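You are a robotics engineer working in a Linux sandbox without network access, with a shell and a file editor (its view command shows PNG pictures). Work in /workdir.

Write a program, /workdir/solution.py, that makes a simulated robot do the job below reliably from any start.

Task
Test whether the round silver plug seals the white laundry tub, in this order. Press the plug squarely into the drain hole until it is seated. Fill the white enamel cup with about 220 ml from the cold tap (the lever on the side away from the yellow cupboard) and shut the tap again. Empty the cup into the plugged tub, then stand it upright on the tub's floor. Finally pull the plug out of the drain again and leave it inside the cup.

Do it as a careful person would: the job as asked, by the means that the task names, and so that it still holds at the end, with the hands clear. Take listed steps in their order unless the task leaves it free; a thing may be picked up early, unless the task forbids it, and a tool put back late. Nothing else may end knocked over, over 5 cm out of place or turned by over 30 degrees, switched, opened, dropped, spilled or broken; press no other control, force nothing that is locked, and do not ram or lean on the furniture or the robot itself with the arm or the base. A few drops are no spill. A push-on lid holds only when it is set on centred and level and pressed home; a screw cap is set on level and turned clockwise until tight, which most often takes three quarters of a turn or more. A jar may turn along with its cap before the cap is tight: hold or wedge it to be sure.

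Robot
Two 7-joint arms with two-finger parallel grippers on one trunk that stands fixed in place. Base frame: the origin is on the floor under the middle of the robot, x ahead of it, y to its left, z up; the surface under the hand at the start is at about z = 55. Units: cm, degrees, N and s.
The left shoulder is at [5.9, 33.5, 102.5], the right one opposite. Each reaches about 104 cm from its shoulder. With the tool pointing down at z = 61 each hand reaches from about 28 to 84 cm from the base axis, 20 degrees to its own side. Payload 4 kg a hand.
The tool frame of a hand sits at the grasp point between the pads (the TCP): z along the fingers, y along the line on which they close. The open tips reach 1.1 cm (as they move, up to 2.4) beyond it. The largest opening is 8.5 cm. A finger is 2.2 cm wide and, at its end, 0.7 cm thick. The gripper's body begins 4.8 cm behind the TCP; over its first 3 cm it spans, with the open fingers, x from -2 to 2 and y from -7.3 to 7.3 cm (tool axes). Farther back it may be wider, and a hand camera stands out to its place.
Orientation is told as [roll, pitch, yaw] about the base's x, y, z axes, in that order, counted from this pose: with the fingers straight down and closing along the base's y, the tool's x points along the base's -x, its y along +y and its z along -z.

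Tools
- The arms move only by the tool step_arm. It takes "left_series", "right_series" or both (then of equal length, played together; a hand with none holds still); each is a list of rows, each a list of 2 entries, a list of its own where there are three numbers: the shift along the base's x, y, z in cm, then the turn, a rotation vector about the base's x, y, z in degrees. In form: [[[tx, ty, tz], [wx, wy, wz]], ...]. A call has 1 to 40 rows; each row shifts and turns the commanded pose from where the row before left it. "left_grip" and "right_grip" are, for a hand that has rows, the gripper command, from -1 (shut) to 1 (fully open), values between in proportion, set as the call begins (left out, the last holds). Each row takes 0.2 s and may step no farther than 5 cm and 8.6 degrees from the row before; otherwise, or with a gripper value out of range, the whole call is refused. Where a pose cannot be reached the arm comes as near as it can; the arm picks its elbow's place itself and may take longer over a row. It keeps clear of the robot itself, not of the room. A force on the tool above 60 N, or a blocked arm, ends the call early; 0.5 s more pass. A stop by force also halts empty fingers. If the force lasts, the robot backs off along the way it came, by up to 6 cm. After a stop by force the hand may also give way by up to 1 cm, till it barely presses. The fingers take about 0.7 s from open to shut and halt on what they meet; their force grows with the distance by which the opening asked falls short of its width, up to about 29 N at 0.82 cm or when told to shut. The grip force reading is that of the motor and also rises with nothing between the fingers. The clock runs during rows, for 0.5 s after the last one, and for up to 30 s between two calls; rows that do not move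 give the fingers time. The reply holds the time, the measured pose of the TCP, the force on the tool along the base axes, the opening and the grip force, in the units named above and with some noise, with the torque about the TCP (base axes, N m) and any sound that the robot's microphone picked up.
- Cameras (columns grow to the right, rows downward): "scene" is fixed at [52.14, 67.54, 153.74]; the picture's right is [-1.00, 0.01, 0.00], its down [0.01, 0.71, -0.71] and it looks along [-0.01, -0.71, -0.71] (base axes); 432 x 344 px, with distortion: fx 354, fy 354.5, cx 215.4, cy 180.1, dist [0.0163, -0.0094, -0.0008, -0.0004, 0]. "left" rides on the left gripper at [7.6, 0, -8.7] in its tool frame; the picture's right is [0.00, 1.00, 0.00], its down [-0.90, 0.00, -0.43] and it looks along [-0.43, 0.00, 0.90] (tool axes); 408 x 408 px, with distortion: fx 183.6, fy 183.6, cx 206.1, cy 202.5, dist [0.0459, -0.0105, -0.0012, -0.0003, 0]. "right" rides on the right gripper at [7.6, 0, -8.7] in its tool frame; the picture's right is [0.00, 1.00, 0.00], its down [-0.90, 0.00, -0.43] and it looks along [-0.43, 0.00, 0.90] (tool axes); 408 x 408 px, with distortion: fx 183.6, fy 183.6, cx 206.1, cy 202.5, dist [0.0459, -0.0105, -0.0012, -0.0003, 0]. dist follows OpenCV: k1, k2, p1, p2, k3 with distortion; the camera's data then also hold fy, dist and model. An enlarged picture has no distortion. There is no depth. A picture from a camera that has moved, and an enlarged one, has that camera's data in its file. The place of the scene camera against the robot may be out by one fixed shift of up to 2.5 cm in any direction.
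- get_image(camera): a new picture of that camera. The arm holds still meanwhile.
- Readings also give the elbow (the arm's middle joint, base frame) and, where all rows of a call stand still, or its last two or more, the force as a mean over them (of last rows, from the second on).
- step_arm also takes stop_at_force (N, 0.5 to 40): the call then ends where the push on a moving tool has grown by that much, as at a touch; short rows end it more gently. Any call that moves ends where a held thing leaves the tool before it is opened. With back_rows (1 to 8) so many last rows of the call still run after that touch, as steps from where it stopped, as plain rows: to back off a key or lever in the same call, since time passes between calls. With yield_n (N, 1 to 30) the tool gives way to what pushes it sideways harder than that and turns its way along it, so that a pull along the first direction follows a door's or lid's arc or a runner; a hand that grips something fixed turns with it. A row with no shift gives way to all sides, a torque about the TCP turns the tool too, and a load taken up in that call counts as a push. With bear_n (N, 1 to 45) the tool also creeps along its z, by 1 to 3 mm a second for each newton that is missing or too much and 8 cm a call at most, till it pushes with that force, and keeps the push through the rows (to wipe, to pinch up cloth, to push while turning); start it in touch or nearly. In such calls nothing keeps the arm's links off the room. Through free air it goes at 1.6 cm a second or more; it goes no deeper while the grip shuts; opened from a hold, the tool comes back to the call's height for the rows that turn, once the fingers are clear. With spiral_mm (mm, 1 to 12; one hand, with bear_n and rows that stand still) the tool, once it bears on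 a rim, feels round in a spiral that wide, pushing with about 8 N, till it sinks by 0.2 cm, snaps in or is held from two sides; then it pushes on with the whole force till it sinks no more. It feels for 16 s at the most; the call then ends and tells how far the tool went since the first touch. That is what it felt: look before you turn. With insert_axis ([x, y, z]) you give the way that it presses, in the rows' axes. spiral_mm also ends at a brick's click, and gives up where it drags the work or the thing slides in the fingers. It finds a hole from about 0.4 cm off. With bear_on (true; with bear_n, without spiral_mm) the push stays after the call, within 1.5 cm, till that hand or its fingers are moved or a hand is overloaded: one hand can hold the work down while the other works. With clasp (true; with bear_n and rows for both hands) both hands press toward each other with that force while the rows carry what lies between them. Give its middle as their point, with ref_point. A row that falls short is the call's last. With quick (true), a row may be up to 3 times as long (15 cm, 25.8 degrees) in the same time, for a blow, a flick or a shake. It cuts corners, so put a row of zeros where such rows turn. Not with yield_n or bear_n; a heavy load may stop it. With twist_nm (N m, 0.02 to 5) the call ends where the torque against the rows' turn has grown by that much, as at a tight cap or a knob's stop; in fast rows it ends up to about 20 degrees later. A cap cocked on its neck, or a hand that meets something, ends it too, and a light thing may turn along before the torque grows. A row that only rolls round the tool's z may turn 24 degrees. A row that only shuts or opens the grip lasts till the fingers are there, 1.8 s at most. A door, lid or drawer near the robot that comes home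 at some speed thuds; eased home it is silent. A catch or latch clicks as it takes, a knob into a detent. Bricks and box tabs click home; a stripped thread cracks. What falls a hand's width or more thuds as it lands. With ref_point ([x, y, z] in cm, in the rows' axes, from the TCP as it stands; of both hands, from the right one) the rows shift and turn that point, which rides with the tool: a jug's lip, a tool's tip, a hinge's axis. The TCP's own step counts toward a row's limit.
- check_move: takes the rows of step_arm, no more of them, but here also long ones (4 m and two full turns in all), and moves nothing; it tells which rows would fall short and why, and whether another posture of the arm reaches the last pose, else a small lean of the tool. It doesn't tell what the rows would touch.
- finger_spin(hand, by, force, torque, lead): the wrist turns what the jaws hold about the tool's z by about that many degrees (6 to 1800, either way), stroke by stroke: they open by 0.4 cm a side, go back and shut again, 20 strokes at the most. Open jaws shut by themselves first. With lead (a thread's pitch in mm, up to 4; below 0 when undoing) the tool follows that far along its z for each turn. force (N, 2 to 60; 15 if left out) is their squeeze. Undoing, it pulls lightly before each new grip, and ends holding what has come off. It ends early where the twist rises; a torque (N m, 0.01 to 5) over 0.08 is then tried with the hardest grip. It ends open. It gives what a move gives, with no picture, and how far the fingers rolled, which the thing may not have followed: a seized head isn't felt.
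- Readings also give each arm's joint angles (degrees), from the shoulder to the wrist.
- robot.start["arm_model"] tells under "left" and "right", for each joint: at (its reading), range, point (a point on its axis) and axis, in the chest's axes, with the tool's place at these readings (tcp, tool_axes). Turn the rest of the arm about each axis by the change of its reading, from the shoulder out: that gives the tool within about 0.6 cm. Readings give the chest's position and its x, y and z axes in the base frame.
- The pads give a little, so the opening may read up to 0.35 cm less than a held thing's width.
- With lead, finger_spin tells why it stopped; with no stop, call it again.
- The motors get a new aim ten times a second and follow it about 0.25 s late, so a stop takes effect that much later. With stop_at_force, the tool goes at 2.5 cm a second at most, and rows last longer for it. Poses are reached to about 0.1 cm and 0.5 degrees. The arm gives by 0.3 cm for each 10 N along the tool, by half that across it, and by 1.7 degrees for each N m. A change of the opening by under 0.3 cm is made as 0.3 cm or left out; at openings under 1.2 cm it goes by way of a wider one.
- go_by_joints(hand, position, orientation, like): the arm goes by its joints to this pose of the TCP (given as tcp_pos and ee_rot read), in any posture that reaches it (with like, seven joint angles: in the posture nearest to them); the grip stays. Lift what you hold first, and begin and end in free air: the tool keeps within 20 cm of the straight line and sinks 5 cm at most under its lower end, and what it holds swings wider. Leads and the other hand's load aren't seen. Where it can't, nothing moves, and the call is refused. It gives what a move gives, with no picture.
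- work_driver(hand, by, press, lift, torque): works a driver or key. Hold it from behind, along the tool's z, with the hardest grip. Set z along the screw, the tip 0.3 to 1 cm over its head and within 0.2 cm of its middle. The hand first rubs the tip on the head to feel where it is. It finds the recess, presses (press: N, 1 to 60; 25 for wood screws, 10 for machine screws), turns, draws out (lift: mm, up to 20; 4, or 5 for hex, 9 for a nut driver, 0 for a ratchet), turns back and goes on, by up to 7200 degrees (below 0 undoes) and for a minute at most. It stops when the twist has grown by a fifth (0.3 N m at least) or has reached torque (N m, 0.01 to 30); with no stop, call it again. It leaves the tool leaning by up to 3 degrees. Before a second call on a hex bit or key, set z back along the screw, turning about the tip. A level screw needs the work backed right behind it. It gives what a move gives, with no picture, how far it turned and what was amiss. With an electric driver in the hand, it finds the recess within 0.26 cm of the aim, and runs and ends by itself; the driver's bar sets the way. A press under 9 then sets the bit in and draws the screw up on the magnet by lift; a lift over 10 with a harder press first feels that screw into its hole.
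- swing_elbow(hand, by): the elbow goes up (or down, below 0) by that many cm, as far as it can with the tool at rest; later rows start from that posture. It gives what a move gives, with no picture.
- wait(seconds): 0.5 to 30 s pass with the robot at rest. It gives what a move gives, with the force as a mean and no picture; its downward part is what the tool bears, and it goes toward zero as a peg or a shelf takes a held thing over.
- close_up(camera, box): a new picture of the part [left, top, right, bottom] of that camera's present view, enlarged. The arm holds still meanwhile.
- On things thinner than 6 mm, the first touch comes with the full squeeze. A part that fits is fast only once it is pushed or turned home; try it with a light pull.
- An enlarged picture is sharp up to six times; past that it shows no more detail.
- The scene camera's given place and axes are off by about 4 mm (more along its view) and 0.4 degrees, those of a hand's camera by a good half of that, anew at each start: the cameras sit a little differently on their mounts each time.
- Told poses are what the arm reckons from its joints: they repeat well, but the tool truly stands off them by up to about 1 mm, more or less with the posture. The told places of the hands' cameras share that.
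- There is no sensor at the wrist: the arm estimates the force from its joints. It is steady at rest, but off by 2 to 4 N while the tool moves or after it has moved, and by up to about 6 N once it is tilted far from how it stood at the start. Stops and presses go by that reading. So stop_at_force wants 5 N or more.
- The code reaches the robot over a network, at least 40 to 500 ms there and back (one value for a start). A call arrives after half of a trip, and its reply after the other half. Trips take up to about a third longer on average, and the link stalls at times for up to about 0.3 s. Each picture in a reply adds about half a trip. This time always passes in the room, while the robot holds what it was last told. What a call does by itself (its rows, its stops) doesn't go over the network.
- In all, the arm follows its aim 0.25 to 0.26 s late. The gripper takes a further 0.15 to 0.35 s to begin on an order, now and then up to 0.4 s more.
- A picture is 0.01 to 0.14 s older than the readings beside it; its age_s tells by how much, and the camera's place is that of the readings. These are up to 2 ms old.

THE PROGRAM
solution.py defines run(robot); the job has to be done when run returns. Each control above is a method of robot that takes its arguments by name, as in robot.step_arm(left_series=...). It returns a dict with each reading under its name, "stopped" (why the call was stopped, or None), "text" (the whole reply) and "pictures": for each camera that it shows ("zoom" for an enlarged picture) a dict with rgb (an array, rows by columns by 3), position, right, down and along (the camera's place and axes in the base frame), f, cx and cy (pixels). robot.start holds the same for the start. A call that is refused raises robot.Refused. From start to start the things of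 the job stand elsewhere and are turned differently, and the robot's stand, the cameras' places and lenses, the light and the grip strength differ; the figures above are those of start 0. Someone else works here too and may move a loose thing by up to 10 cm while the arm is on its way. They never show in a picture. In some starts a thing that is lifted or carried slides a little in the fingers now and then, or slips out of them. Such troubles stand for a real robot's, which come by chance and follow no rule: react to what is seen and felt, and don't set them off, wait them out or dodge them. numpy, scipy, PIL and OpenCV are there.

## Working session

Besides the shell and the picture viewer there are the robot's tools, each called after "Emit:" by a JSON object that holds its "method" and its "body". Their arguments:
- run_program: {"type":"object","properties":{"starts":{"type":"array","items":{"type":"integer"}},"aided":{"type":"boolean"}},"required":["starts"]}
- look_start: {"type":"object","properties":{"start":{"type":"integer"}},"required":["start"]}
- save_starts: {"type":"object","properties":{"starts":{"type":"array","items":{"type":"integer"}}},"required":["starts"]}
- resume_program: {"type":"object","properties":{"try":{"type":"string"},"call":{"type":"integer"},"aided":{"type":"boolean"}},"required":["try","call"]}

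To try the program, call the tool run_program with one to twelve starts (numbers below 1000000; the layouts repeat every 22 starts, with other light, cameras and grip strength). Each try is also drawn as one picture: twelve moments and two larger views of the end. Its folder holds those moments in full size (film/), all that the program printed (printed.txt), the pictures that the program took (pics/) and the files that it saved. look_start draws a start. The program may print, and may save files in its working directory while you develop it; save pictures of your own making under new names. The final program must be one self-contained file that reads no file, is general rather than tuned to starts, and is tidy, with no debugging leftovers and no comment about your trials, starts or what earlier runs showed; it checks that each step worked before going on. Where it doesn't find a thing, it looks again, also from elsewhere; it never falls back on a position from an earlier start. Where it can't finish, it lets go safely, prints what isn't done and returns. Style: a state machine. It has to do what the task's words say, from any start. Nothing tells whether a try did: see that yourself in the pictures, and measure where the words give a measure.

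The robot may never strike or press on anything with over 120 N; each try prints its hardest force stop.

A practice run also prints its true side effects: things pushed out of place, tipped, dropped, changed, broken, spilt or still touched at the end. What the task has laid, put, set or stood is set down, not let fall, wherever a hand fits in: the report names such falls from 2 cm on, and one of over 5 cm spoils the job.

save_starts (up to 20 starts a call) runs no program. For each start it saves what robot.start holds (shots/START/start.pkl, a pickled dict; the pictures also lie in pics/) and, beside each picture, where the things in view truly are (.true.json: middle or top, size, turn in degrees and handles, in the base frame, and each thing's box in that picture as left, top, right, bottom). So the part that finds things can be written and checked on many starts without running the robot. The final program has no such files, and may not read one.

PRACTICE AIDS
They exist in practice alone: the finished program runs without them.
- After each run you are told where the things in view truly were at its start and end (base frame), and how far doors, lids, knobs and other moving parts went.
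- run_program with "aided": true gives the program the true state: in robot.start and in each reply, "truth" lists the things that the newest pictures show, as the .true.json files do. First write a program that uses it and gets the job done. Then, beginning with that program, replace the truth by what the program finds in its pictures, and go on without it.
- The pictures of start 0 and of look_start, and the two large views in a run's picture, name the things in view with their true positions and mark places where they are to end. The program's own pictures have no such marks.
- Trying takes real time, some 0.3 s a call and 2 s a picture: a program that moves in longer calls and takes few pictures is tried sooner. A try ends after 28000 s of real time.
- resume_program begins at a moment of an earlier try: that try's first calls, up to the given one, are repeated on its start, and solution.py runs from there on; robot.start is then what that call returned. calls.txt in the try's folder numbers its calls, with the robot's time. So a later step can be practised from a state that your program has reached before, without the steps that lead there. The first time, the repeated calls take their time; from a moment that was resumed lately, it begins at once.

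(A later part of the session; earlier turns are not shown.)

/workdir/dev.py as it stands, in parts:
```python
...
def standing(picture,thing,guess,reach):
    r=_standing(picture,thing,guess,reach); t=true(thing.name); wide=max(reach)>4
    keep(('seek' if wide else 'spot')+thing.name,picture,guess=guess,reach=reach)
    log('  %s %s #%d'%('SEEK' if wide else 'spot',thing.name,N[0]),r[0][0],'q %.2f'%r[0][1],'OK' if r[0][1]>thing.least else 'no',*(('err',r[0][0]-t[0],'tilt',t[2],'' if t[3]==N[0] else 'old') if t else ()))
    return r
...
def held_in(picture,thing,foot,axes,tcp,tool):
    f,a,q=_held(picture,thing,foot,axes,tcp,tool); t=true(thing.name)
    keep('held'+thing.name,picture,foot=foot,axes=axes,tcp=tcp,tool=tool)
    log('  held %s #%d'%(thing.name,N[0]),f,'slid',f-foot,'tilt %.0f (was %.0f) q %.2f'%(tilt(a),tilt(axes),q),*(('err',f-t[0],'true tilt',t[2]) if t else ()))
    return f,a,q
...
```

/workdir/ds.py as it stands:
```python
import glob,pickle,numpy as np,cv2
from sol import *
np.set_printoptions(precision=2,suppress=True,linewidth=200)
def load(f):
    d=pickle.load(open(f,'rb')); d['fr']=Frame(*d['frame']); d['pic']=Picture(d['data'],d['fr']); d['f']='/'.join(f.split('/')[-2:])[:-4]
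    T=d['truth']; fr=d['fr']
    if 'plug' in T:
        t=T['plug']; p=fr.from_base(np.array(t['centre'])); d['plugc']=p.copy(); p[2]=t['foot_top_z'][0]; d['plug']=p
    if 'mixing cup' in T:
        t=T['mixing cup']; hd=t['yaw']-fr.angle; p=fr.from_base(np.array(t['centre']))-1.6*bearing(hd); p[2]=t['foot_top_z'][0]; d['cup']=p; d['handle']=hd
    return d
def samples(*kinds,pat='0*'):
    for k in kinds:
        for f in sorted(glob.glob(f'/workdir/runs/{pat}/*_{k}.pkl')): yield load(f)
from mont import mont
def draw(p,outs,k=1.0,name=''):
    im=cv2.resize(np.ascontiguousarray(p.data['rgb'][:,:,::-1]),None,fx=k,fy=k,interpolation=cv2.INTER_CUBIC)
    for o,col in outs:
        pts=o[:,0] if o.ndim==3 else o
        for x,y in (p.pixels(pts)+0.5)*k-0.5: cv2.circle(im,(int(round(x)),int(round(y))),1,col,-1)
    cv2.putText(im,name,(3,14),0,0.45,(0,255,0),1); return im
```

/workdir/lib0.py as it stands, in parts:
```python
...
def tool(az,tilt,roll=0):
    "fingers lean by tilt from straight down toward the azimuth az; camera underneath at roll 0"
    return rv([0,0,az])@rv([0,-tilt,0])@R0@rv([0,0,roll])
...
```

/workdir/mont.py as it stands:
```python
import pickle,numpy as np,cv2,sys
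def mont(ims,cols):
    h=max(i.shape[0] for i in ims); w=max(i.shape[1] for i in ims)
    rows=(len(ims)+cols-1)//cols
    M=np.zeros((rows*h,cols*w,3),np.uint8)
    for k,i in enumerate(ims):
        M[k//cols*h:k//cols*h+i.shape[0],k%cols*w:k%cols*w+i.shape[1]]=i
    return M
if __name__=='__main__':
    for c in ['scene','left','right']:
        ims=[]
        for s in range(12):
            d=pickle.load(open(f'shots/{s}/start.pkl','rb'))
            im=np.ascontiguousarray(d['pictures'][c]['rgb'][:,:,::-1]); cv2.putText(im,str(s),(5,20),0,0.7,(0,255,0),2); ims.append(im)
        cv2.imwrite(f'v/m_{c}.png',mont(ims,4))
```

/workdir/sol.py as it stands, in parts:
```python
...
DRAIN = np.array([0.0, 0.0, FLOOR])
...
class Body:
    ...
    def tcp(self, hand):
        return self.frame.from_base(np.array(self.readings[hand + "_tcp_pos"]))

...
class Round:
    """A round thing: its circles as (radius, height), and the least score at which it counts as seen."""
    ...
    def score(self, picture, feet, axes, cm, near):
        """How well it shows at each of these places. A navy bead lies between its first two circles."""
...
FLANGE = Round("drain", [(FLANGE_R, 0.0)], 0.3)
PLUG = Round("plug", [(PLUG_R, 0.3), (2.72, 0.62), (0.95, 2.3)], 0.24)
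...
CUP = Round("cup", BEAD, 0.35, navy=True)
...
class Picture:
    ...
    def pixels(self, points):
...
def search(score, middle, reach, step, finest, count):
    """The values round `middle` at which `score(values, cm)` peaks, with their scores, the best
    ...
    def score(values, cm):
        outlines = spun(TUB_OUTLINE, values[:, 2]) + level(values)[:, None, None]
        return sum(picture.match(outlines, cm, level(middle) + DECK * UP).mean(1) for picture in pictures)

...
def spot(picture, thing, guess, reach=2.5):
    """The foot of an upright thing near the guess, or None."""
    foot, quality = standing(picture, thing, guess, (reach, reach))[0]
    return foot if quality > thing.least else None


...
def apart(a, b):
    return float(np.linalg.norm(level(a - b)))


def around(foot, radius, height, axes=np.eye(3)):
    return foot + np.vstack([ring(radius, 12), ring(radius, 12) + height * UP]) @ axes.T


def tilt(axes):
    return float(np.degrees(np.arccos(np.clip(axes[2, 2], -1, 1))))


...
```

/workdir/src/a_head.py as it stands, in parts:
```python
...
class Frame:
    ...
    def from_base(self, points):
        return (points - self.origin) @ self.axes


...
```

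View /workdir/v/o.png

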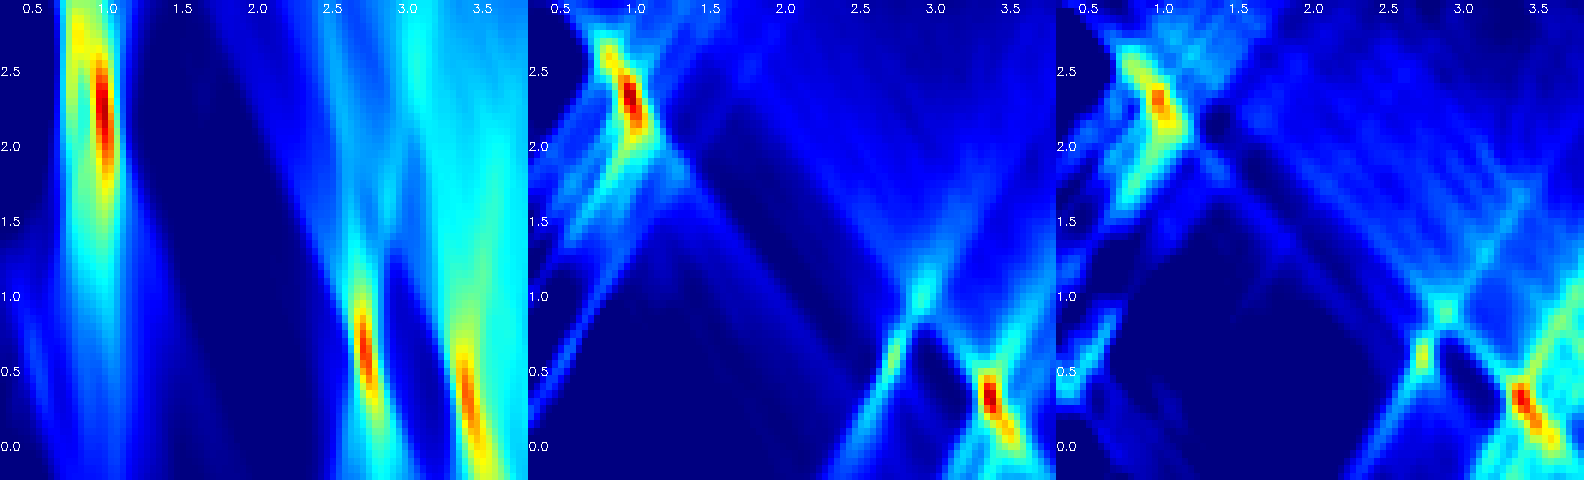

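```bash
cd /workdir && cat > e5.py <<'E'
from ds import *
OPEN=Round("drain",[(2.05,0.08),(3.05,0.0),(4.5,0.0)],0.3)
seen=set()
for d in samples('spotdrain','spotplug','seekplug','seekcup',pat='020*'):
    key=(d['f'].split('/')[0],d['n'])
    if key in seen: continue
    seen.add(key); p=d['pic']
    px=p.pixels(around(DRAIN,4.5,0))
    if px.min()<0 or px.max()>len(p.rgb): continue
    T=d['truth']
    off=apart(d['plug'],DRAIN) if d['plug'][2]<55.2 else 99
    fo,qo=standing(p,OPEN,DRAIN,(1.2,1.2))[0]; fp,qp=standing(p,PLUG,DRAIN,(2.5,2.5))[0]; ff,qf=standing(p,FLANGE,DRAIN,(1.2,1.2))[0]
    print('%-32s off %5.1f open %.2f plug %.2f flange %.2f'%(d['f'],off,qo,qp,qf), 'PLUGGED' if off<2 else '', np.round(fo-ff,2)[:2] if off>7 else '')
E
python3 e5.py | sort -k3,3n | awk '{print}' | cut -c1-130
```

```text
020_start10/044_spotplug         off   0.1 open 0.22 plug 0.68 flange 0.76 PLUGGED 
020_start10/055_spotdrain        off   0.1 open 0.27 plug 0.76 flange 0.86 PLUGGED 
020_start10/061_spotdrain        off   0.1 open 0.27 plug 0.77 flange 0.85 PLUGGED 
020_start10/149_spotplug         off   0.1 open 0.21 plug 0.64 flange 0.82 PLUGGED 
020_start2/062_spotplug          off   0.1 open 0.26 plug 0.50 flange 0.65 PLUGGED 
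020_start2/065_spotdrain         off   0.1 open 0.24 plug 0.51 flange 0.63 PLUGGED 
020_start2/071_spotdrain         off   0.1 open 0.24 plug 0.51 flange 0.67 PLUGGED 
020_start2/162_spotplug          off   0.1 open 0.22 plug 0.48 flange 0.65 PLUGGED 
020_start0/032_spotplug          off   0.2 open 0.22 plug 0.49 flange 0.77 PLUGGED 
020_start0/036_spotdrain         off   0.2 open 0.24 plug 0.65 flange 0.65 PLUGGED 
020_start0/042_spotdrain         off   0.2 open 0.25 plug 0.65 flange 0.61 PLUGGED 
020_start16/064_spotplug         off   0.2 open 0.25 plug 0.76 flange 0.80 PLUGGED 
020_start16/067_spotdrain        off   0.2 open 0.25 plug 0.62 flange 0.84 PLUGGED 
020_start16/073_spotdrain        off   0.2 open 0.25 plug 0.65 flange 0.82 PLUGGED 
020_start16/157_spotplug         off   0.2 open 0.24 plug 0.68 flange 0.79 PLUGGED 
020_start21/054_spotplug         off   0.2 open 0.23 plug 0.68 flange 0.72 PLUGGED 
020_start21/058_spotdrain        off   0.2 open 0.24 plug 0.72 flange 0.82 PLUGGED 
020_start21/064_spotdrain        off   0.2 open 0.25 plug 0.71 flange 0.78 PLUGGED 
020_start21/153_spotplug         off   0.2 open 0.23 plug 0.50 flange 0.85 PLUGGED 
020_start7/042_spotplug          off   0.2 open 0.21 plug 0.54 flange 0.70 PLUGGED 
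020_start7/054_spotdrain         off   0.2 open 0.26 plug 0.63 flange 0.74 PLUGGED 
020_start7/060_spotdrain         off   0.2 open 0.26 plug 0.64 flange 0.75 PLUGGED 
020_start7/151_spotplug          off   0.2 open 0.22 plug 0.55 flange 0.75 PLUGGED 
020_start13/062_spotplug         off   0.3 open 0.21 plug 0.36 flange 0.52 PLUGGED 
020_start13/065_spotdrain        off   0.3 open 0.22 plug 0.37 flange 0.58 PLUGGED 
020_start13/071_spotdrain        off   0.3 open 0.24 plug 0.37 flange 0.59 PLUGGED 
020_start13/159_spotplug         off   0.3 open 0.23 plug 0.63 flange 0.63 PLUGGED 
020_start4/035_spotplug          off   0.3 open 0.25 plug 0.45 flange 0.65 PLUGGED 
020_start4/045_spotdrain         off   0.3 open 0.22 plug 0.61 flange 0.57 PLUGGED 
020_start4/051_spotdrain         off   0.3 open 0.22 plug 0.64 flange 0.60 PLUGGED 
020_start4/131_spotplug          off   0.3 open 0.22 plug 0.51 flange 0.67 PLUGGED 
020_start5/059_spotplug          off   0.3 open 0.25 plug 0.41 flange 0.60 PLUGGED 
020_start5/062_spotdrain         off   0.3 open 0.23 plug 0.36 flange 0.68 PLUGGED 
020_start5/068_spotdrain         off   0.3 open 0.25 plug 0.37 flange 0.71 PLUGGED 
020_start8/057_spotplug          off   0.3 open 0.23 plug 0.72 flange 0.82 PLUGGED 
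020_start8/067_spotdrain         off   0.3 open 0.24 plug 0.72 flange 0.69 PLUGGED 
020_start9/071_spotplug          off   0.4 open 0.23 plug 0.58 flange 0.73 PLUGGED 
020_start9/074_spotdrain         off   0.4 open 0.25 plug 0.65 flange 0.66 PLUGGED 
020_start9/080_spotdrain         off   0.4 open 0.25 plug 0.64 flange 0.67 PLUGGED 
020_start9/164_spotplug          off   0.4 open 0.22 plug 0.66 flange 0.69 PLUGGED 
020_start7/165_seekplug          off   0.5 open 0.35 plug 0.34 flange 0.78 PLUGGED 
020_start7/166_spotplug          off   0.5 open 0.33 plug 0.55 flange 0.75 PLUGGED 
020_start7/169_spotplug          off   0.5 open 0.34 plug 0.56 flange 0.72 PLUGGED 
020_start16/036_spotplug         off   0.6 open 0.31 plug 0.65 flange 0.57 PLUGGED 
020_start16/047_spotdrain        off   0.6 open 0.33 plug 0.75 flange 0.81 PLUGGED 
020_start16/050_spotplug         off   0.6 open 0.30 plug 0.74 flange 0.81 PLUGGED 
020_start0/114_seekcup           off   0.7 open 0.21 plug 0.19 flange 0.66 PLUGGED 
020_start0/148_spotplug          off   0.7 open 0.31 plug 0.55 flange 0.61 PLUGGED 
020_start5/038_spotplug          off   0.7 open 0.25 plug 0.32 flange 0.69 PLUGGED 
020_start5/041_spotdrain         off   0.7 open 0.25 plug 0.48 flange 0.56 PLUGGED 
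020_start5/045_spotplug          off   0.7 open 0.28 plug 0.37 flange 0.63 PLUGGED 
020_start8/092_spotplug          off   0.7 open 0.27 plug 0.56 flange 0.62 PLUGGED 
020_start8/095_spotdrain         off   0.7 open 0.28 plug 0.68 flange 0.67 PLUGGED 
020_start8/101_spotdrain         off   0.7 open 0.29 plug 0.70 flange 0.64 PLUGGED 
020_start8/183_spotplug          off   0.7 open 0.24 plug 0.57 flange 0.56 PLUGGED 
020_start8/041_spotplug          off   0.8 open 0.20 plug 0.66 flange 0.82 PLUGGED 
020_start8/043_spotplug          off   0.8 open 0.23 plug 0.69 flange 0.84 PLUGGED 
020_start0/156_seekplug          off   0.9 open 0.31 plug 0.36 flange 0.71 PLUGGED 
020_start0/157_spotplug          off   0.9 open 0.31 plug 0.64 flange 0.69 PLUGGED 
020_start0/160_spotplug          off   0.9 open 0.29 plug 0.49 flange 0.63 PLUGGED 
020_start13/045_spotplug         off   1.0 open 0.19 plug 0.34 flange 0.45 PLUGGED 
020_start13/048_spotplug         off   1.0 open 0.29 plug 0.37 flange 0.48 PLUGGED 
020_start5/188_spotplug          off   8.8 open 0.78 plug 0.33 flange 0.79  [0.02 0.02]
020_start5/200_seekplug          off   8.8 open 0.61 plug 0.37 flange 0.86  [-0.1  -0.13]
020_start8/074_seekplug          off   9.7 open 0.59 plug 0.37 flange 0.83  [ 0.03 -0.08]
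020_start9/031_seekplug          off  19.6 open 0.36 plug 0.39 flange 0.31  [-1.37  0.83]
020_start9/036_seekplug          off  19.6 open 0.34 plug 0.37 flange 0.30  [ 1.67 -0.12]
020_start9/050_seekplug          off  19.6 open 0.51 plug 0.31 flange 0.87  [-0.05 -0.03]
020_start0/007_spotdrain         off  99.0 open 0.77 plug 0.22 flange 0.76  [-0.  0.]
020_start0/009_seekcup           off  99.0 open 0.35 plug 0.31 flange 0.78  [-0.09 -0.09]
020_start0/026_spotdrain         off  99.0 open 0.44 plug 0.18 flange 0.52  [ 0.03 -0.13]
020_start10/010_spotdrain        off  99.0 open 0.63 plug 0.22 flange 0.63  [ 0.01 -0.01]
020_start10/012_seekcup          off  99.0 open 0.46 plug 0.47 flange 0.82  [-0.15 -0.15]
020_start10/015_seekplug         off  99.0 open 0.41 plug 0.36 flange 0.40  [-0.08 -0.19]
020_start10/026_seekplug         off  99.0 open 0.38 plug 0.44 flange 0.33  [0.73 0.45]
020_start10/038_spotdrain        off  99.0 open 0.19 plug 0.11 flange 0.46  [-0.04  0.1 ]
020_start13/007_spotdrain        off  99.0 open 0.67 plug 0.23 flange 0.61  [-0.01  0.  ]
020_start13/009_seekcup          off  99.0 open 0.45 plug 0.36 flange 0.75  [ 0.02 -0.1 ]
020_start13/026_seekcup          off  99.0 open 0.46 plug 0.28 flange 0.73  [-0.04 -0.12]
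020_start13/039_spotdrain        off  99.0 open 0.36 plug 0.21 flange 0.42  [-0.05 -0.15]
020_start13/056_spotdrain        off  99.0 open 0.12 plug 0.17 flange 0.32  [-0.37 -0.01]
020_start16/008_spotdrain        off  99.0 open 0.73 plug 0.28 flange 0.69  [0. 0.]
020_start16/010_seekcup          off  99.0 open 0.65 plug 0.39 flange 0.86  [-0.03 -0.07]
020_start16/013_seekplug         off  99.0 open 0.45 plug 0.42 flange 0.49  [-0.21 -0.04]
020_start16/030_spotdrain        off  99.0 open 0.13 plug 0.14 flange 0.42  [ 0.45 -0.19]
020_start16/058_spotdrain        off  99.0 open 0.16 plug 0.13 flange 0.31  [-0.16  0.16]
020_start2/007_spotdrain         off  99.0 open 0.64 plug 0.24 flange 0.59  [ 0.01 -0.02]
020_start2/009_seekcup           off  99.0 open 0.53 plug 0.42 flange 0.65  [-0.05 -0.07]
020_start2/012_seekcup           off  99.0 open 0.56 plug 0.40 flange 0.62  [-0.02 -0.09]
020_start2/015_seekcup           off  99.0 open 0.56 plug 0.39 flange 0.67  [ 0.07 -0.06]
020_start2/018_seekcup           off  99.0 open 0.52 plug 0.40 flange 0.62  [-0.04 -0.05]
020_start2/056_spotdrain         off  99.0 open 0.33 plug 0.17 flange 0.40  [-0.15  0.06]
020_start20/008_spotdrain        off  99.0 open 0.77 plug 0.24 flange 0.75  [-0.03  0.  ]
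020_start20/010_seekcup          off  99.0 open 0.42 plug 0.35 flange 0.83  [-0.01 -0.05]
020_start21/008_spotdrain        off  99.0 open 0.70 plug 0.27 flange 0.71  [0.02 0.02]
020_start21/010_seekcup          off  99.0 open 0.51 plug 0.31 flange 0.81  [-0.06 -0.07]
020_start21/013_seekcup          off  99.0 open 0.51 plug 0.35 flange 0.75  [-0.04 -0.09]
020_start21/048_spotdrain        off  99.0 open 0.11 plug 0.13 flange 0.38  [ 0.06 -0.01]
020_start21/163_spotplug         off  99.0 open 0.39 plug 0.29 flange 0.34  [-0.01  0.03]
020_start4/007_spotdrain         off  99.0 open 0.72 plug 0.25 flange 0.73  [-0.02  0.01]
020_start4/009_seekcup           off  99.0 open 0.62 plug 0.36 flange 0.87  [-0.   -0.06]
020_start4/029_spotdrain         off  99.0 open 0.13 plug 0.13 flange 0.40  [0.02 1.54]
020_start5/007_spotdrain         off  99.0 open 0.81 plug 0.23 flange 0.82  [-0.01  0.01]
020_start5/009_seekcup           off  99.0 open 0.62 plug 0.41 flange 0.83  [ 0.   -0.06]
020_start5/013_seekplug          off  99.0 open 0.41 plug 0.39 flange 0.56  [-0.18 -0.22]
020_start5/053_spotdrain         off  99.0 open 0.18 plug 0.16 flange 0.35  [-0.1   0.38]
020_start7/007_spotdrain         off  99.0 open 0.77 plug 0.23 flange 0.74  [-0.01 -0.  ]
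020_start7/009_seekcup           off  99.0 open 0.46 plug 0.41 flange 0.80  [-0.05 -0.07]
020_start7/012_seekcup           off  99.0 open 0.48 plug 0.38 flange 0.80  [-0.05 -0.07]
020_start7/036_spotdrain         off  99.0 open 0.32 plug 0.21 flange 0.44  [-0.08 -0.  ]
020_start8/008_spotdrain         off  99.0 open 0.70 plug 0.26 flange 0.66  [-0.01  0.01]
020_start8/010_seekcup           off  99.0 open 0.65 plug 0.35 flange 0.81  [0.04 0.03]
020_start8/013_seekcup           off  99.0 open 0.64 plug 0.34 flange 0.80  [0.01 0.01]
020_start8/023_seekplug          off  99.0 open 0.28 plug 0.33 flange 0.33  [ 0.22 -0.22]
020_start8/035_spotdrain         off  99.0 open 0.11 plug 0.11 flange 0.33  [ 0.37 -0.19]
020_start8/051_spotdrain         off  99.0 open 0.12 plug 0.12 flange 0.36  [-0.11 -0.08]
020_start8/086_spotdrain         off  99.0 open 0.13 plug 0.15 flange 0.31  [-0.11 -0.17]
020_start8/193_spotplug          off  99.0 open 0.30 plug 0.21 flange 0.29  [ 0.18 -0.07]
020_start9/007_spotdrain         off  99.0 open 0.70 plug 0.27 flange 0.68  [-0.01  0.03]
020_start9/009_seekcup           off  99.0 open 0.51 plug 0.37 flange 0.86  [-0.05 -0.04]
020_start9/065_spotdrain         off  99.0 open 0.35 plug 0.19 flange 0.50  [ 0.1  -0.04]
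020_start9/174_spotplug          off  99.0 open 0.38 plug 0.18 flange 0.53  [0.02 0.03]
```

```bash
cd /workdir && cat > e6.py <<'E'
from ds import *
ims=[]
for d in samples('heldplug',pat='020*'):
    p=d['pic']; T=d['truth']['plug']; tool=d['tool']
    c=d['plugc']; exp=d['foot']+1.35*d['axes'][:,2]
    f,a,q=held_in(p,PLUG,d['foot'],d['axes'],d['tcp'],tool)
    q0=PLUG.score(p,d['foot'][None],d['axes'][None],0.1,d['tcp'])[0]
    print('%-26s lean %2.0f true-exp(tool) %s tilt %2d | fit err %s tilt %2.0f q %.2f q0 %.2f'%(d['f'],np.degrees(np.arccos(-tool[2,2])),(c-exp)@tool,T['tilt'],f+1.35*a[:,2]-c,tilt(a),q,q0))
    ims.append(draw(p,[(PLUG.outline.reshape(-1,2,3)@a.T+f,(0,0,255))],250/len(p.rgb),d['f'][4:]))
cv2.imwrite('v/o.png',mont(ims,7))
E
python3 e6.py
```

```text
020_start0/026_heldplug    lean 22 true-exp(tool) [-0.11  0.12 -0.04] tilt  0 | fit err [-0.21  0.07 -0.09] tilt  5 q 0.30 q0 0.30
020_start0/165_heldplug    lean  2 true-exp(tool) [-0.29  0.02 -0.05] tilt  0 | fit err [ 0.18 -0.04 -0.39] tilt  1 q 0.47 q0 0.43
020_start10/038_heldplug   lean 27 true-exp(tool) [-0.19 -0.    0.28] tilt  1 | fit err [-0.01 -0.03 -0.11] tilt  2 q 0.60 q0 0.54
020_start10/154_heldplug   lean  4 true-exp(tool) [ 0.17 -0.03  0.09] tilt  0 | fit err [-0.11 -0.21  0.07] tilt  0 q 0.54 q0 0.48
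020_start13/039_heldplug   lean 37 true-exp(tool) [-0.14  0.05  0.1 ] tilt  0 | fit err [-0.3   0.49  0.44] tilt  0 q 0.31 q0 0.02
020_start13/056_heldplug   lean 10 true-exp(tool) [-0.01  0.07  0.02] tilt  0 | fit err [0.19 0.06 0.71] tilt  1 q 0.50 q0 0.34
020_start13/164_heldplug   lean  4 true-exp(tool) [-0.2  -0.01  0.08] tilt  0 | fit err [-0.17  0.13 -0.07] tilt  5 q 0.44 q0 0.37
020_start16/030_heldplug   lean 26 true-exp(tool) [ 0.06  0.03 -0.01] tilt  0 | fit err [-0.01 -0.12 -0.47] tilt  2 q 0.55 q0 0.40
020_start16/058_heldplug   lean  5 true-exp(tool) [-0.1  -0.   -0.01] tilt  0 | fit err [-0.05  0.17 -0.1 ] tilt  1 q 0.55 q0 0.47
020_start16/162_heldplug   lean  2 true-exp(tool) [-0.09  0.06 -0.01] tilt  1 | fit err [ 0.01  0.07 -0.09] tilt  1 q 0.53 q0 0.58
020_start2/056_heldplug    lean 13 true-exp(tool) [ 0.11  0.03 -0.04] tilt  0 | fit err [-0.04 -0.04  0.31] tilt  1 q 0.42 q0 0.29
020_start2/167_heldplug    lean  2 true-exp(tool) [ 0.18 -0.03 -0.  ] tilt  0 | fit err [-0.07 -0.12  0.23] tilt  1 q 0.51 q0 0.45
020_start21/048_heldplug   lean 17 true-exp(tool) [0.09 0.05 0.03] tilt  0 | fit err [ 0.    0.11 -0.14] tilt  0 q 0.54 q0 0.51
020_start21/158_heldplug   lean  1 true-exp(tool) [ 0.2   0.02 -0.06] tilt  0 | fit err [-0.06  0.11 -0.09] tilt  9 q 0.36 q0 0.32
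020_start4/029_heldplug    lean 15 true-exp(tool) [-0.4   0.08  0.01] tilt  0 | fit err [ 0.28 -0.08  0.51] tilt  1 q 0.47 q0 0.32
020_start4/136_heldplug    lean  1 true-exp(tool) [-0.17 -0.16  0.04] tilt  0 | fit err [0.13 0.19 0.36] tilt  1 q 0.50 q0 0.27
020_start5/032_heldplug    lean 21 true-exp(tool) [ 0.2   0.07 -0.06] tilt  0 | fit err [ 0.51  0.4  -0.65] tilt 11 q 0.30 q0 0.25
020_start5/053_heldplug    lean  7 true-exp(tool) [ 0.29 -0.08  0.07] tilt  0 | fit err [-0.2  -0.01  0.69] tilt  0 q 0.54 q0 0.36
020_start5/210_heldplug    lean  0 true-exp(tool) [ 0.2  -0.02 -0.08] tilt  0 | fit err [0.18 0.12 0.87] tilt  6 q 0.37 q0 0.22
020_start7/036_heldplug    lean 22 true-exp(tool) [ 0.19  0.22 -0.07] tilt  0 | fit err [ 0.36 -0.68 -1.19] tilt 13 q 0.33 q0 0.21
020_start7/156_heldplug    lean  3 true-exp(tool) [-0.05  0.04 -0.01] tilt  0 | fit err [1.15 0.58 1.69] tilt  9 q 0.39 q0 0.25
020_start7/174_heldplug    lean  3 true-exp(tool) [-0.04  0.13 -0.01] tilt  0 | fit err [-0.01  0.33  0.17] tilt  7 q 0.35 q0 0.18
020_start8/035_heldplug    lean 21 true-exp(tool) [0.08 0.1  0.02] tilt  0 | fit err [-0.06 -0.03  0.53] tilt  1 q 0.32 q0 0.41
020_start8/051_heldplug    lean 19 true-exp(tool) [ 0.11  0.11 -0.03] tilt  0 | fit err [-0.02  0.09  0.04] tilt  1 q 0.47 q0 0.46
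020_start8/086_heldplug    lean 13 true-exp(tool) [-0.18 -0.04 -0.04] tilt  0 | fit err [-0.11 -0.18  0.38] tilt  0 q 0.50 q0 0.48
020_start8/188_heldplug    lean  1 true-exp(tool) [-0.12  0.02  0.04] tilt  0 | fit err [-0.09  0.17  0.26] tilt  1 q 0.45 q0 0.45
020_start9/065_heldplug    lean 17 true-exp(tool) [ 0.45 -0.07  0.83] tilt  0 | fit err [ 0.28  0.05 -0.12] tilt  3 q 0.41 q0 -0.05
020_start9/169_heldplug    lean  2 true-exp(tool) [0.04 0.07 0.04] tilt  1 | fit err [ 0.18  0.13 -0.29] tilt  1 q 0.48 q0 0.49
```

View /workdir/v/o.png

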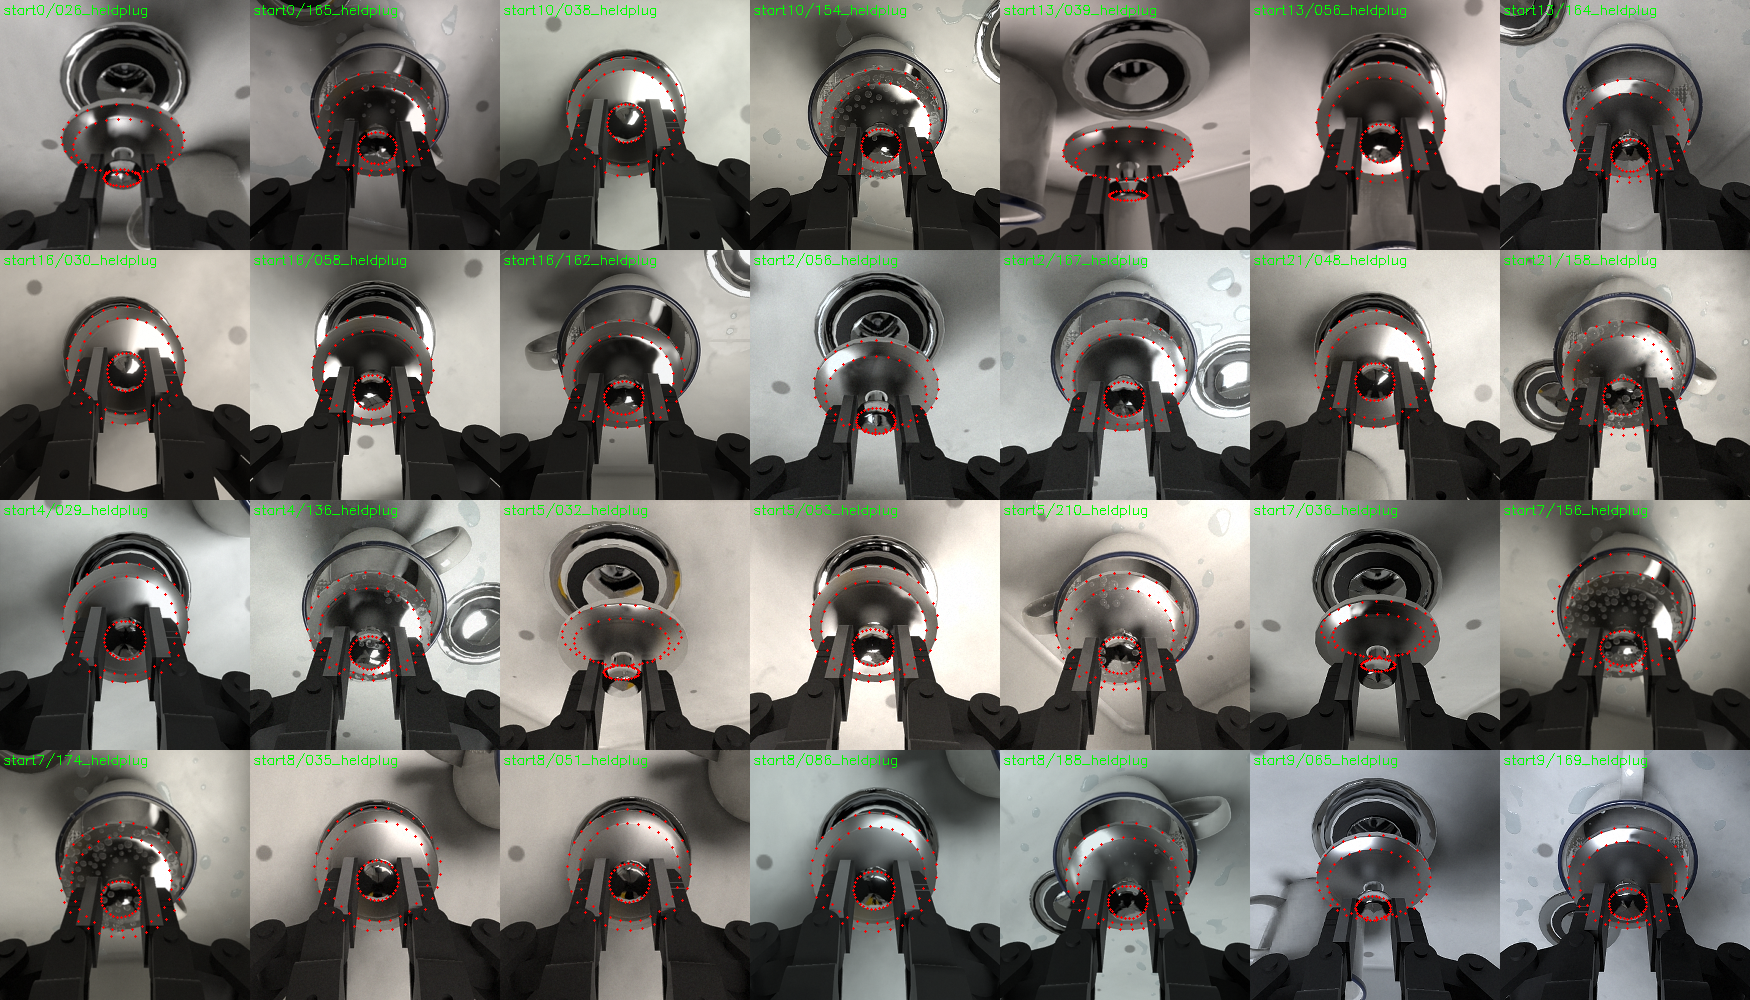

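```bash
cd /workdir && cat > e7.py <<'E'
from ds import *
for d in samples('heldcup',pat='020*'):
    p=d['pic']; T=d['truth']['mixing cup']; tool=d['tool']; fr=d['fr']
    hd=fr.from_base(np.array(T['handles'][0])); c=fr.from_base(np.array(T['centre']))
    print('%-24s lean %3.0f tilt exp %3.0f true %3d  foot_top %s exp z %.1f  handle-tcp(tool) %s centre-tcp(tool) %s'%(d['f'][4:],np.degrees(np.arccos(-tool[2,2])),tilt(d['axes']),T['tilt'],T['foot_top_z'],d['foot'][2],((hd-d['tcp'])@tool).round(1),((c-d['tcp'])@tool).round(1)))
E
python3 e7.py
```

```text
start0/048_heldcup       lean  19 tilt exp   0 true   1  foot_top [55.0, 63.1] exp z 55.0  handle-tcp(tool) [-6.9  6.7  0.5] centre-tcp(tool) [-2.2  4.4  3.3]
start0/052_heldcup       lean  19 tilt exp   1 true   5  foot_top [57.9, 67.1] exp z 58.8  handle-tcp(tool) [-7.2  6.3  1.1] centre-tcp(tool) [-2.5  4.1  3.6]
start0/107_heldcup       lean  42 tilt exp   0 true   0  foot_top [55.0, 63.0] exp z 55.0  handle-tcp(tool) [-2.9 10.7  1.2] centre-tcp(tool) [-2.4  5.2  3. ]
start0/129_heldcup       lean  37 tilt exp   0 true   0  foot_top [55.0, 63.1] exp z 55.0  handle-tcp(tool) [ -0.6 -10.7   3.8] centre-tcp(tool) [ 1.6 -5.3  3.6]
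start0/135_heldcup       lean  78 tilt exp 115 true 113  foot_top [71.3, 85.1] exp z 80.1  handle-tcp(tool) [ -0.1 -10.2   4.6] centre-tcp(tool) [ 1.7 -4.8  3.9]
start0/139_heldcup       lean  37 tilt exp   1 true   6  foot_top [58.2, 67.7] exp z 58.1  handle-tcp(tool) [ -0.1 -10.5   4.4] centre-tcp(tool) [ 1.7 -5.   3.9]
start10/067_heldcup      lean  22 tilt exp   0 true   1  foot_top [55.0, 63.1] exp z 55.0  handle-tcp(tool) [ 7.3  2.6 -0.1] centre-tcp(tool) [2.6 3.6 3.1]
start10/071_heldcup      lean  23 tilt exp   1 true   6  foot_top [58.2, 67.1] exp z 58.8  handle-tcp(tool) [7.4 2.  0.1] centre-tcp(tool) [2.7 3.3 3.2]
start10/129_heldcup      lean  38 tilt exp   0 true   0  foot_top [55.0, 63.0] exp z 55.0  handle-tcp(tool) [ -2.9 -10.7   1.2] centre-tcp(tool) [-2.3 -5.2  3. ]
start10/135_heldcup      lean  77 tilt exp 115 true 109  foot_top [80.8, 94.8] exp z 89.2  handle-tcp(tool) [ -3.5 -10.4   2.4] centre-tcp(tool) [-2.4 -4.9  3.7]
start10/139_heldcup      lean  38 tilt exp   3 true   8  foot_top [57.7, 67.7] exp z 58.3  handle-tcp(tool) [ -3.5 -10.4   2.4] centre-tcp(tool) [-2.4 -4.9  3.7]
start13/079_heldcup      lean  17 tilt exp   0 true   1  foot_top [55.0, 63.1] exp z 55.0  handle-tcp(tool) [ 5.5 -7.2  4.6] centre-tcp(tool) [ 0.4 -4.5  4.1]
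start13/083_heldcup      lean  17 tilt exp   1 true   6  foot_top [58.6, 67.8] exp z 60.2  handle-tcp(tool) [ 5.2 -7.2  4.9] centre-tcp(tool) [ 0.2 -4.4  4.4]
start13/139_heldcup      lean  44 tilt exp   0 true   0  foot_top [55.0, 63.1] exp z 55.0  handle-tcp(tool) [  1.2 -11.    2.6] centre-tcp(tool) [ 2.2 -5.3  3.1]
start13/145_heldcup      lean  71 tilt exp 123 true 106  foot_top [78.2, 89.3] exp z 86.5  handle-tcp(tool) [  1.7 -10.7   4.4] centre-tcp(tool) [ 2.3 -4.9  4.4]
start13/149_heldcup      lean  44 tilt exp   7 true  11  foot_top [57.0, 67.4] exp z 57.4  handle-tcp(tool) [  1.7 -10.7   4.3] centre-tcp(tool) [ 2.3 -4.9  4.4]
start16/080_heldcup      lean  19 tilt exp   0 true   1  foot_top [54.9, 63.2] exp z 55.0  handle-tcp(tool) [-6.7 -7.   0.7] centre-tcp(tool) [-2.2 -4.5  3.3]
start16/084_heldcup      lean  19 tilt exp   1 true   6  foot_top [58.6, 68.0] exp z 59.5  handle-tcp(tool) [-7.  -6.6  1.2] centre-tcp(tool) [-2.3 -4.1  3.6]
start16/137_heldcup      lean  43 tilt exp   0 true   0  foot_top [55.0, 63.1] exp z 55.0  handle-tcp(tool) [3.7 2.9 7.1] centre-tcp(tool) [-1.2  3.6  4.1]
start16/143_heldcup      lean  72 tilt exp 111 true 113  foot_top [74.5, 89.1] exp z 84.4  handle-tcp(tool) [3.8 2.7 7.2] centre-tcp(tool) [-1.2  3.3  4.3]
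start16/147_heldcup      lean  43 tilt exp   3 true   6  foot_top [58.5, 67.9] exp z 58.7  handle-tcp(tool) [3.8 2.7 7.1] centre-tcp(tool) [-1.2  3.2  4.3]
start2/030_heldcup       lean   7 tilt exp   0 true   1  foot_top [55.0, 63.1] exp z 55.0  handle-tcp(tool) [6.1 7.3 3.4] centre-tcp(tool) [1.  4.5 3.8]
start2/034_heldcup       lean   7 tilt exp   0 true   5  foot_top [58.2, 67.2] exp z 58.5  handle-tcp(tool) [5.8 7.3 3.8] centre-tcp(tool) [0.8 4.3 4.1]
start2/084_heldcup       lean  20 tilt exp   0 true   2  foot_top [54.9, 63.3] exp z 55.0  handle-tcp(tool) [-5.4  1.2  0.8] centre-tcp(tool) [-1.9 -2.7  3.4]
start2/088_heldcup       lean  20 tilt exp   1 true   6  foot_top [58.5, 67.8] exp z 58.5  handle-tcp(tool) [-5.5  1.3  0.8] centre-tcp(tool) [-2.1 -2.6  3.5]
start2/142_heldcup       lean  39 tilt exp   0 true   1  foot_top [55.0, 63.1] exp z 55.0  handle-tcp(tool) [-5.4  1.2 -0.8] centre-tcp(tool) [-2.9 -2.7  2.6]
start2/148_heldcup       lean  76 tilt exp 112 true 113  foot_top [67.6, 83.9] exp z 76.1  handle-tcp(tool) [-5.4  1.3 -0.8] centre-tcp(tool) [-2.9 -2.5  2.8]
start2/152_heldcup       lean  39 tilt exp   6 true   6  foot_top [58.5, 67.8] exp z 58.9  handle-tcp(tool) [-5.4  1.3 -0.8] centre-tcp(tool) [-3.  -2.5  2.8]
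start21/025_heldcup      lean   3 tilt exp   0 true   2  foot_top [54.9, 63.3] exp z 55.0  handle-tcp(tool) [ 7.3 -4.3  2.1] centre-tcp(tool) [ 1.7 -3.9  3.5]
start21/029_heldcup      lean   3 tilt exp   1 true   5  foot_top [58.5, 67.3] exp z 58.7  handle-tcp(tool) [ 7.3 -4.2  2.3] centre-tcp(tool) [ 1.7 -3.8  3.6]
start21/072_heldcup      lean  17 tilt exp   0 true   1  foot_top [55.0, 63.2] exp z 55.0  handle-tcp(tool) [ 6.1 -1.6  4.5] centre-tcp(tool) [ 0.6 -3.3  4. ]
start21/076_heldcup      lean  16 tilt exp   1 true   6  foot_top [58.5, 68.0] exp z 59.2  handle-tcp(tool) [ 6.2 -1.5  4.1] centre-tcp(tool) [ 0.7 -3.2  4.1]
start21/133_heldcup      lean  44 tilt exp   0 true   1  foot_top [54.9, 63.1] exp z 55.0  handle-tcp(tool) [-5.6  8.3 -1.4] centre-tcp(tool) [-3.1  4.7  2.3]
start21/139_heldcup      lean  71 tilt exp 112 true 104  foot_top [79.3, 95.4] exp z 88.1  handle-tcp(tool) [-6.2  8.2  0.2] centre-tcp(tool) [-2.9  4.5  3.3]
start21/143_heldcup      lean  44 tilt exp  10 true  17  foot_top [56.8, 68.4] exp z 58.7  handle-tcp(tool) [-6.4  8.1  1. ] centre-tcp(tool) [-2.8  4.5  3.7]
start4/058_heldcup       lean  19 tilt exp   0 true   3  foot_top [54.8, 63.4] exp z 55.0  handle-tcp(tool) [-4.8  9.5  1.6] centre-tcp(tool) [-1.9  4.8  3.5]
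start4/062_heldcup       lean  19 tilt exp   1 true   7  foot_top [57.2, 66.7] exp z 58.5  handle-tcp(tool) [-5.1  9.2  2.4] centre-tcp(tool) [-1.9  4.6  3.8]
start4/111_heldcup       lean  41 tilt exp   0 true   0  foot_top [55.0, 63.1] exp z 55.0  handle-tcp(tool) [-4.  10.1  0.1] centre-tcp(tool) [-2.7  5.1  2.7]
start4/117_heldcup       lean  73 tilt exp 115 true 112  foot_top [66.8, 82.2] exp z 75.4  handle-tcp(tool) [-4.6  9.9  1. ] centre-tcp(tool) [-2.9  4.8  3.2]
start4/121_heldcup       lean  42 tilt exp   2 true   6  foot_top [58.2, 67.5] exp z 58.9  handle-tcp(tool) [-4.6  9.8  1. ] centre-tcp(tool) [-2.9  4.7  3.2]
start5/080_heldcup       lean  16 tilt exp   0 true   1  foot_top [55.0, 63.1] exp z 55.0  handle-tcp(tool) [ 7.3 -4.5  0.6] centre-tcp(tool) [ 2.2 -4.   3.1]
start5/084_heldcup       lean  16 tilt exp   1 true   6  foot_top [58.7, 67.8] exp z 59.6  handle-tcp(tool) [ 7.6 -4.1  1. ] centre-tcp(tool) [ 2.4 -3.7  3.4]
start5/095_heldcup       lean  18 tilt exp   0 true   1  foot_top [54.9, 63.1] exp z 55.0  handle-tcp(tool) [ 6.9 -6.4  0.6] centre-tcp(tool) [ 2.2 -4.4  3.2]
start5/099_heldcup       lean  18 tilt exp   0 true   5  foot_top [57.8, 67.0] exp z 58.7  handle-tcp(tool) [ 7.3 -6.   1. ] centre-tcp(tool) [ 2.4 -4.1  3.4]
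start5/111_heldcup       lean  20 tilt exp   0 true   0  foot_top [55.0, 63.0] exp z 55.0  handle-tcp(tool) [3.6 9.5 4.1] centre-tcp(tool) [-0.  5.  4.]
start5/115_heldcup       lean  20 tilt exp   0 true   6  foot_top [58.5, 67.9] exp z 59.6  handle-tcp(tool) [3.  9.6 4.7] centre-tcp(tool) [-0.3  4.9  4.3]
start5/168_heldcup       lean  37 tilt exp   0 true   0  foot_top [55.0, 63.1] exp z 55.0  handle-tcp(tool) [  1.5 -11.1   2.4] centre-tcp(tool) [ 2.  -5.3  3.4]
start5/174_heldcup       lean  78 tilt exp 115 true 113  foot_top [64.9, 76.6] exp z 72.2  handle-tcp(tool) [  2.1 -10.8   3.3] centre-tcp(tool) [ 2.2 -4.9  3.8]
start5/178_heldcup       lean  37 tilt exp  20 true   6  foot_top [57.9, 67.4] exp z 57.4  handle-tcp(tool) [  2.2 -10.8   3.2] centre-tcp(tool) [ 2.2 -5.   3.8]
start7/068_heldcup       lean  23 tilt exp   0 true   3  foot_top [54.8, 63.4] exp z 55.0  handle-tcp(tool) [-4.2 10.   1.7] centre-tcp(tool) [-1.9  5.   3.5]
start7/072_heldcup       lean  23 tilt exp   1 true   6  foot_top [58.1, 67.5] exp z 58.8  handle-tcp(tool) [-4.5  9.7  2.2] centre-tcp(tool) [-2.   4.8  3.8]
start7/125_heldcup       lean  40 tilt exp   0 true   1  foot_top [54.9, 63.1] exp z 55.0  handle-tcp(tool) [ 1.3 10.1  4.7] centre-tcp(tool) [-1.4  5.   3.8]
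start7/131_heldcup       lean  75 tilt exp 111 true 112  foot_top [78.6, 93.5] exp z 88.0  handle-tcp(tool) [0.8 9.9 5.2] centre-tcp(tool) [-1.7  4.8  4. ]
start7/135_heldcup       lean  40 tilt exp   4 true   7  foot_top [58.3, 67.8] exp z 59.0  handle-tcp(tool) [0.7 9.9 5.2] centre-tcp(tool) [-1.6  4.9  4. ]
start8/107_heldcup       lean  17 tilt exp   0 true   1  foot_top [54.9, 63.2] exp z 55.0  handle-tcp(tool) [ -2.5 -10.7   2.1] centre-tcp(tool) [-1.2 -5.2  3.5]
start8/111_heldcup       lean  18 tilt exp   1 true   5  foot_top [58.5, 67.4] exp z 59.6  handle-tcp(tool) [ -3.  -10.4   2.6] centre-tcp(tool) [-1.4 -5.   3.7]
start8/164_heldcup       lean  41 tilt exp   0 true   0  foot_top [55.0, 63.0] exp z 55.0  handle-tcp(tool) [ 3.3 -7.1  6.7] centre-tcp(tool) [-1.2 -4.5  4.1]
start8/170_heldcup       lean  73 tilt exp 116 true 105  foot_top [75.5, 91.5] exp z 86.7  handle-tcp(tool) [ 3.9 -6.7  6.8] centre-tcp(tool) [-0.8 -4.1  4.8]
start8/174_heldcup       lean  41 tilt exp  12 true  11  foot_top [57.8, 68.3] exp z 59.0  handle-tcp(tool) [ 3.9 -6.7  6.8] centre-tcp(tool) [-0.8 -4.1  4.9]
start9/089_heldcup       lean  24 tilt exp   0 true   3  foot_top [54.8, 63.4] exp z 55.0  handle-tcp(tool) [-4.9  9.5  1.3] centre-tcp(tool) [-2.1  4.9  3.3]
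start9/093_heldcup       lean  24 tilt exp   1 true   7  foot_top [57.9, 67.4] exp z 58.7  handle-tcp(tool) [-5.2  9.3  1.9] centre-tcp(tool) [-2.2  4.6  3.6]
start9/145_heldcup       lean  38 tilt exp   0 true   1  foot_top [55.0, 63.1] exp z 55.0  handle-tcp(tool) [3.3 8.2 6. ] centre-tcp(tool) [-1.   4.8  4.1]
start9/151_heldcup       lean  77 tilt exp 113 true 113  foot_top [72.8, 89.3] exp z 83.6  handle-tcp(tool) [3.  8.  6.5] centre-tcp(tool) [-1.1  4.5  4.4]
start9/155_heldcup       lean  39 tilt exp   5 true   6  foot_top [58.5, 67.6] exp z 58.5  handle-tcp(tool) [3.1 8.  6.5] centre-tcp(tool) [-1.   4.5  4.4]
```

```bash
cd /workdir && cat > e8.py <<'E'
from ds import *
R={}
for d in samples('heldplug',pat='020*'):
    p=d['pic']; tool=d['tool']; exp=d['foot']; tp=d['plug']
    stow=exp[2]>63
    if stow: ref=spot(p,CUP,d['cup']); tref=d['cup']
    else: ref=tref=np.zeros(3)
    if ref is None: print('no cup'); continue
    out={}
    out['none']=exp
    f,q=standing(p,PLUG,exp,(0.6,0.6))[0]; out['2d']=f
    def score(v,cm): return PLUG.score(p,exp+v,np.eye(3)[None],cm,exp)-np.linalg.norm(v/[10,10,12],axis=1)-0.3*np.maximum(v[:,2],0)
    v,q3=search(score,np.array([0,0,-0.6]),(1.2,1.2,1.2),(0.2,0.2,0.3),0.05,6)[0]; out['3d']=exp+v
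    s='%-24s %s '%(d['f'][4:],'stow' if stow else '    ')
    for k,f in out.items():
        e=((f-ref)-(tp-tref))[:2]; R.setdefault((k,stow),[]).append(np.linalg.norm(e)); s+='%s %.2f  '%(k,np.linalg.norm(e))
    print(s,'q %.2f q3 %.2f'%(q,q3),v)
for k in R: print(k,'rms %.2f max %.2f'%(np.sqrt(np.mean(np.square(R[k]))),max(R[k])))
E
python3 e8.py
```

```text
start0/026_heldplug           none 0.15  2d 0.19  3d 0.20   q 0.31 q3 0.33 [-0.07 -0.07  0.  ]
start0/165_heldplug      stow none 0.22  2d 0.15  3d 0.09   q 0.26 q3 0.45 [-0.05 -0.12 -0.3 ]
start10/038_heldplug          none 0.04  2d 0.07  3d 0.06   q 0.32 q3 0.50 [ 0.   -0.03 -0.45]
start10/154_heldplug     stow none 0.14  2d 0.03  3d 0.03   q 0.47 q3 0.49 [ 0.04 -0.11 -0.01]
start13/039_heldplug          none 0.19  2d 0.25  3d 0.32   q 0.10 q3 0.12 [0.04 0.2  0.36]
start13/056_heldplug          none 0.07  2d 0.13  3d 0.18   q 0.21 q3 0.23 [ 0.23 -0.03  0.6 ]
start13/164_heldplug     stow none 0.09  2d 0.09  3d 0.15   q 0.30 q3 0.37 [-0.01  0.2  -0.17]
start16/030_heldplug          none 0.06  2d 0.12  3d 0.13   q 0.34 q3 0.50 [ 0.02 -0.19 -0.43]
start16/058_heldplug          none 0.09  2d 0.21  3d 0.18   q 0.52 q3 0.57 [-0.12  0.1  -0.12]
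start16/162_heldplug     stow none 0.14  2d 0.11  3d 0.10   q 0.43 q3 0.46 [-0.09  0.02 -0.04]
start2/056_heldplug           none 0.11  2d 0.30  3d 0.08   q 0.21 q3 0.30 [-0.04  0.04  0.27]
start2/167_heldplug      stow none 0.04  2d 0.09  3d 0.11   q 0.33 q3 0.39 [ 0.04 -0.1   0.16]
start21/048_heldplug          none 0.11  2d 0.10  3d 0.11   q 0.45 q3 0.52 [ 0.08  0.03 -0.14]
start21/158_heldplug     stow none 0.11  2d 0.12  3d 0.12   q 0.27 q3 0.29 [ 0.07 -0.03 -0.04]
start4/029_heldplug           none 0.40  2d 0.28  3d 0.27   q 0.27 q3 0.33 [-0.1   0.11  0.29]
start4/136_heldplug      stow none 0.28  2d 0.18  3d 0.10   q 0.30 q3 0.36 [-0.12  0.27  0.24]
start5/032_heldplug           none 0.22  2d 0.43  3d 0.44   q 0.17 q3 0.17 [ 0.12  0.19 -0.11]
start5/053_heldplug           none 0.30  2d 0.38  3d 0.29   q 0.23 q3 0.22 [-0.08  0.1  -0.02]
start5/210_heldplug      stow none 0.18  2d 0.25  3d 0.06   q 0.19 q3 0.19 [ 0.1   0.11 -0.16]
start7/036_heldplug           none 0.30  2d 0.18  3d 0.06   q 0.17 q3 0.21 [0.03 0.28 0.2 ]
start7/156_heldplug      stow none 0.31  2d 0.20  3d 0.08   q 0.23 q3 0.24 [-0.21  0.11 -0.13]
start7/174_heldplug      stow none 0.24  2d 0.14  3d 0.12   q 0.28 q3 0.28 [-0.13  0.22 -0.02]
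start8/035_heldplug           none 0.12  2d 0.15  3d 0.13   q 0.32 q3 0.36 [-0.15  0.02  0.08]
start8/051_heldplug           none 0.15  2d 0.11  3d 0.11   q 0.39 q3 0.42 [-0.13  0.    0.02]
start8/086_heldplug           none 0.18  2d 0.13  3d 0.16   q 0.28 q3 0.32 [-0.03  0.04  0.  ]
start8/188_heldplug      stow none 0.20  2d 0.29  3d 0.16   q 0.25 q3 0.34 [0.08 0.04 0.19]
start9/065_heldplug           none 0.19  2d 0.73  3d 0.24   q 0.14 q3 0.28 [ 0.07 -0.01 -1.04]
start9/169_heldplug      stow none 0.12  2d 0.11  3d 0.22   q 0.30 q3 0.42 [ 0.12  0.15 -0.28]
('none', np.False_) rms 0.19 max 0.40
('2d', np.False_) rms 0.29 max 0.73
('3d', np.False_) rms 0.21 max 0.44
('none', np.True_) rms 0.19 max 0.31
('2d', np.True_) rms 0.16 max 0.29
('3d', np.True_) rms 0.12 max 0.22
```

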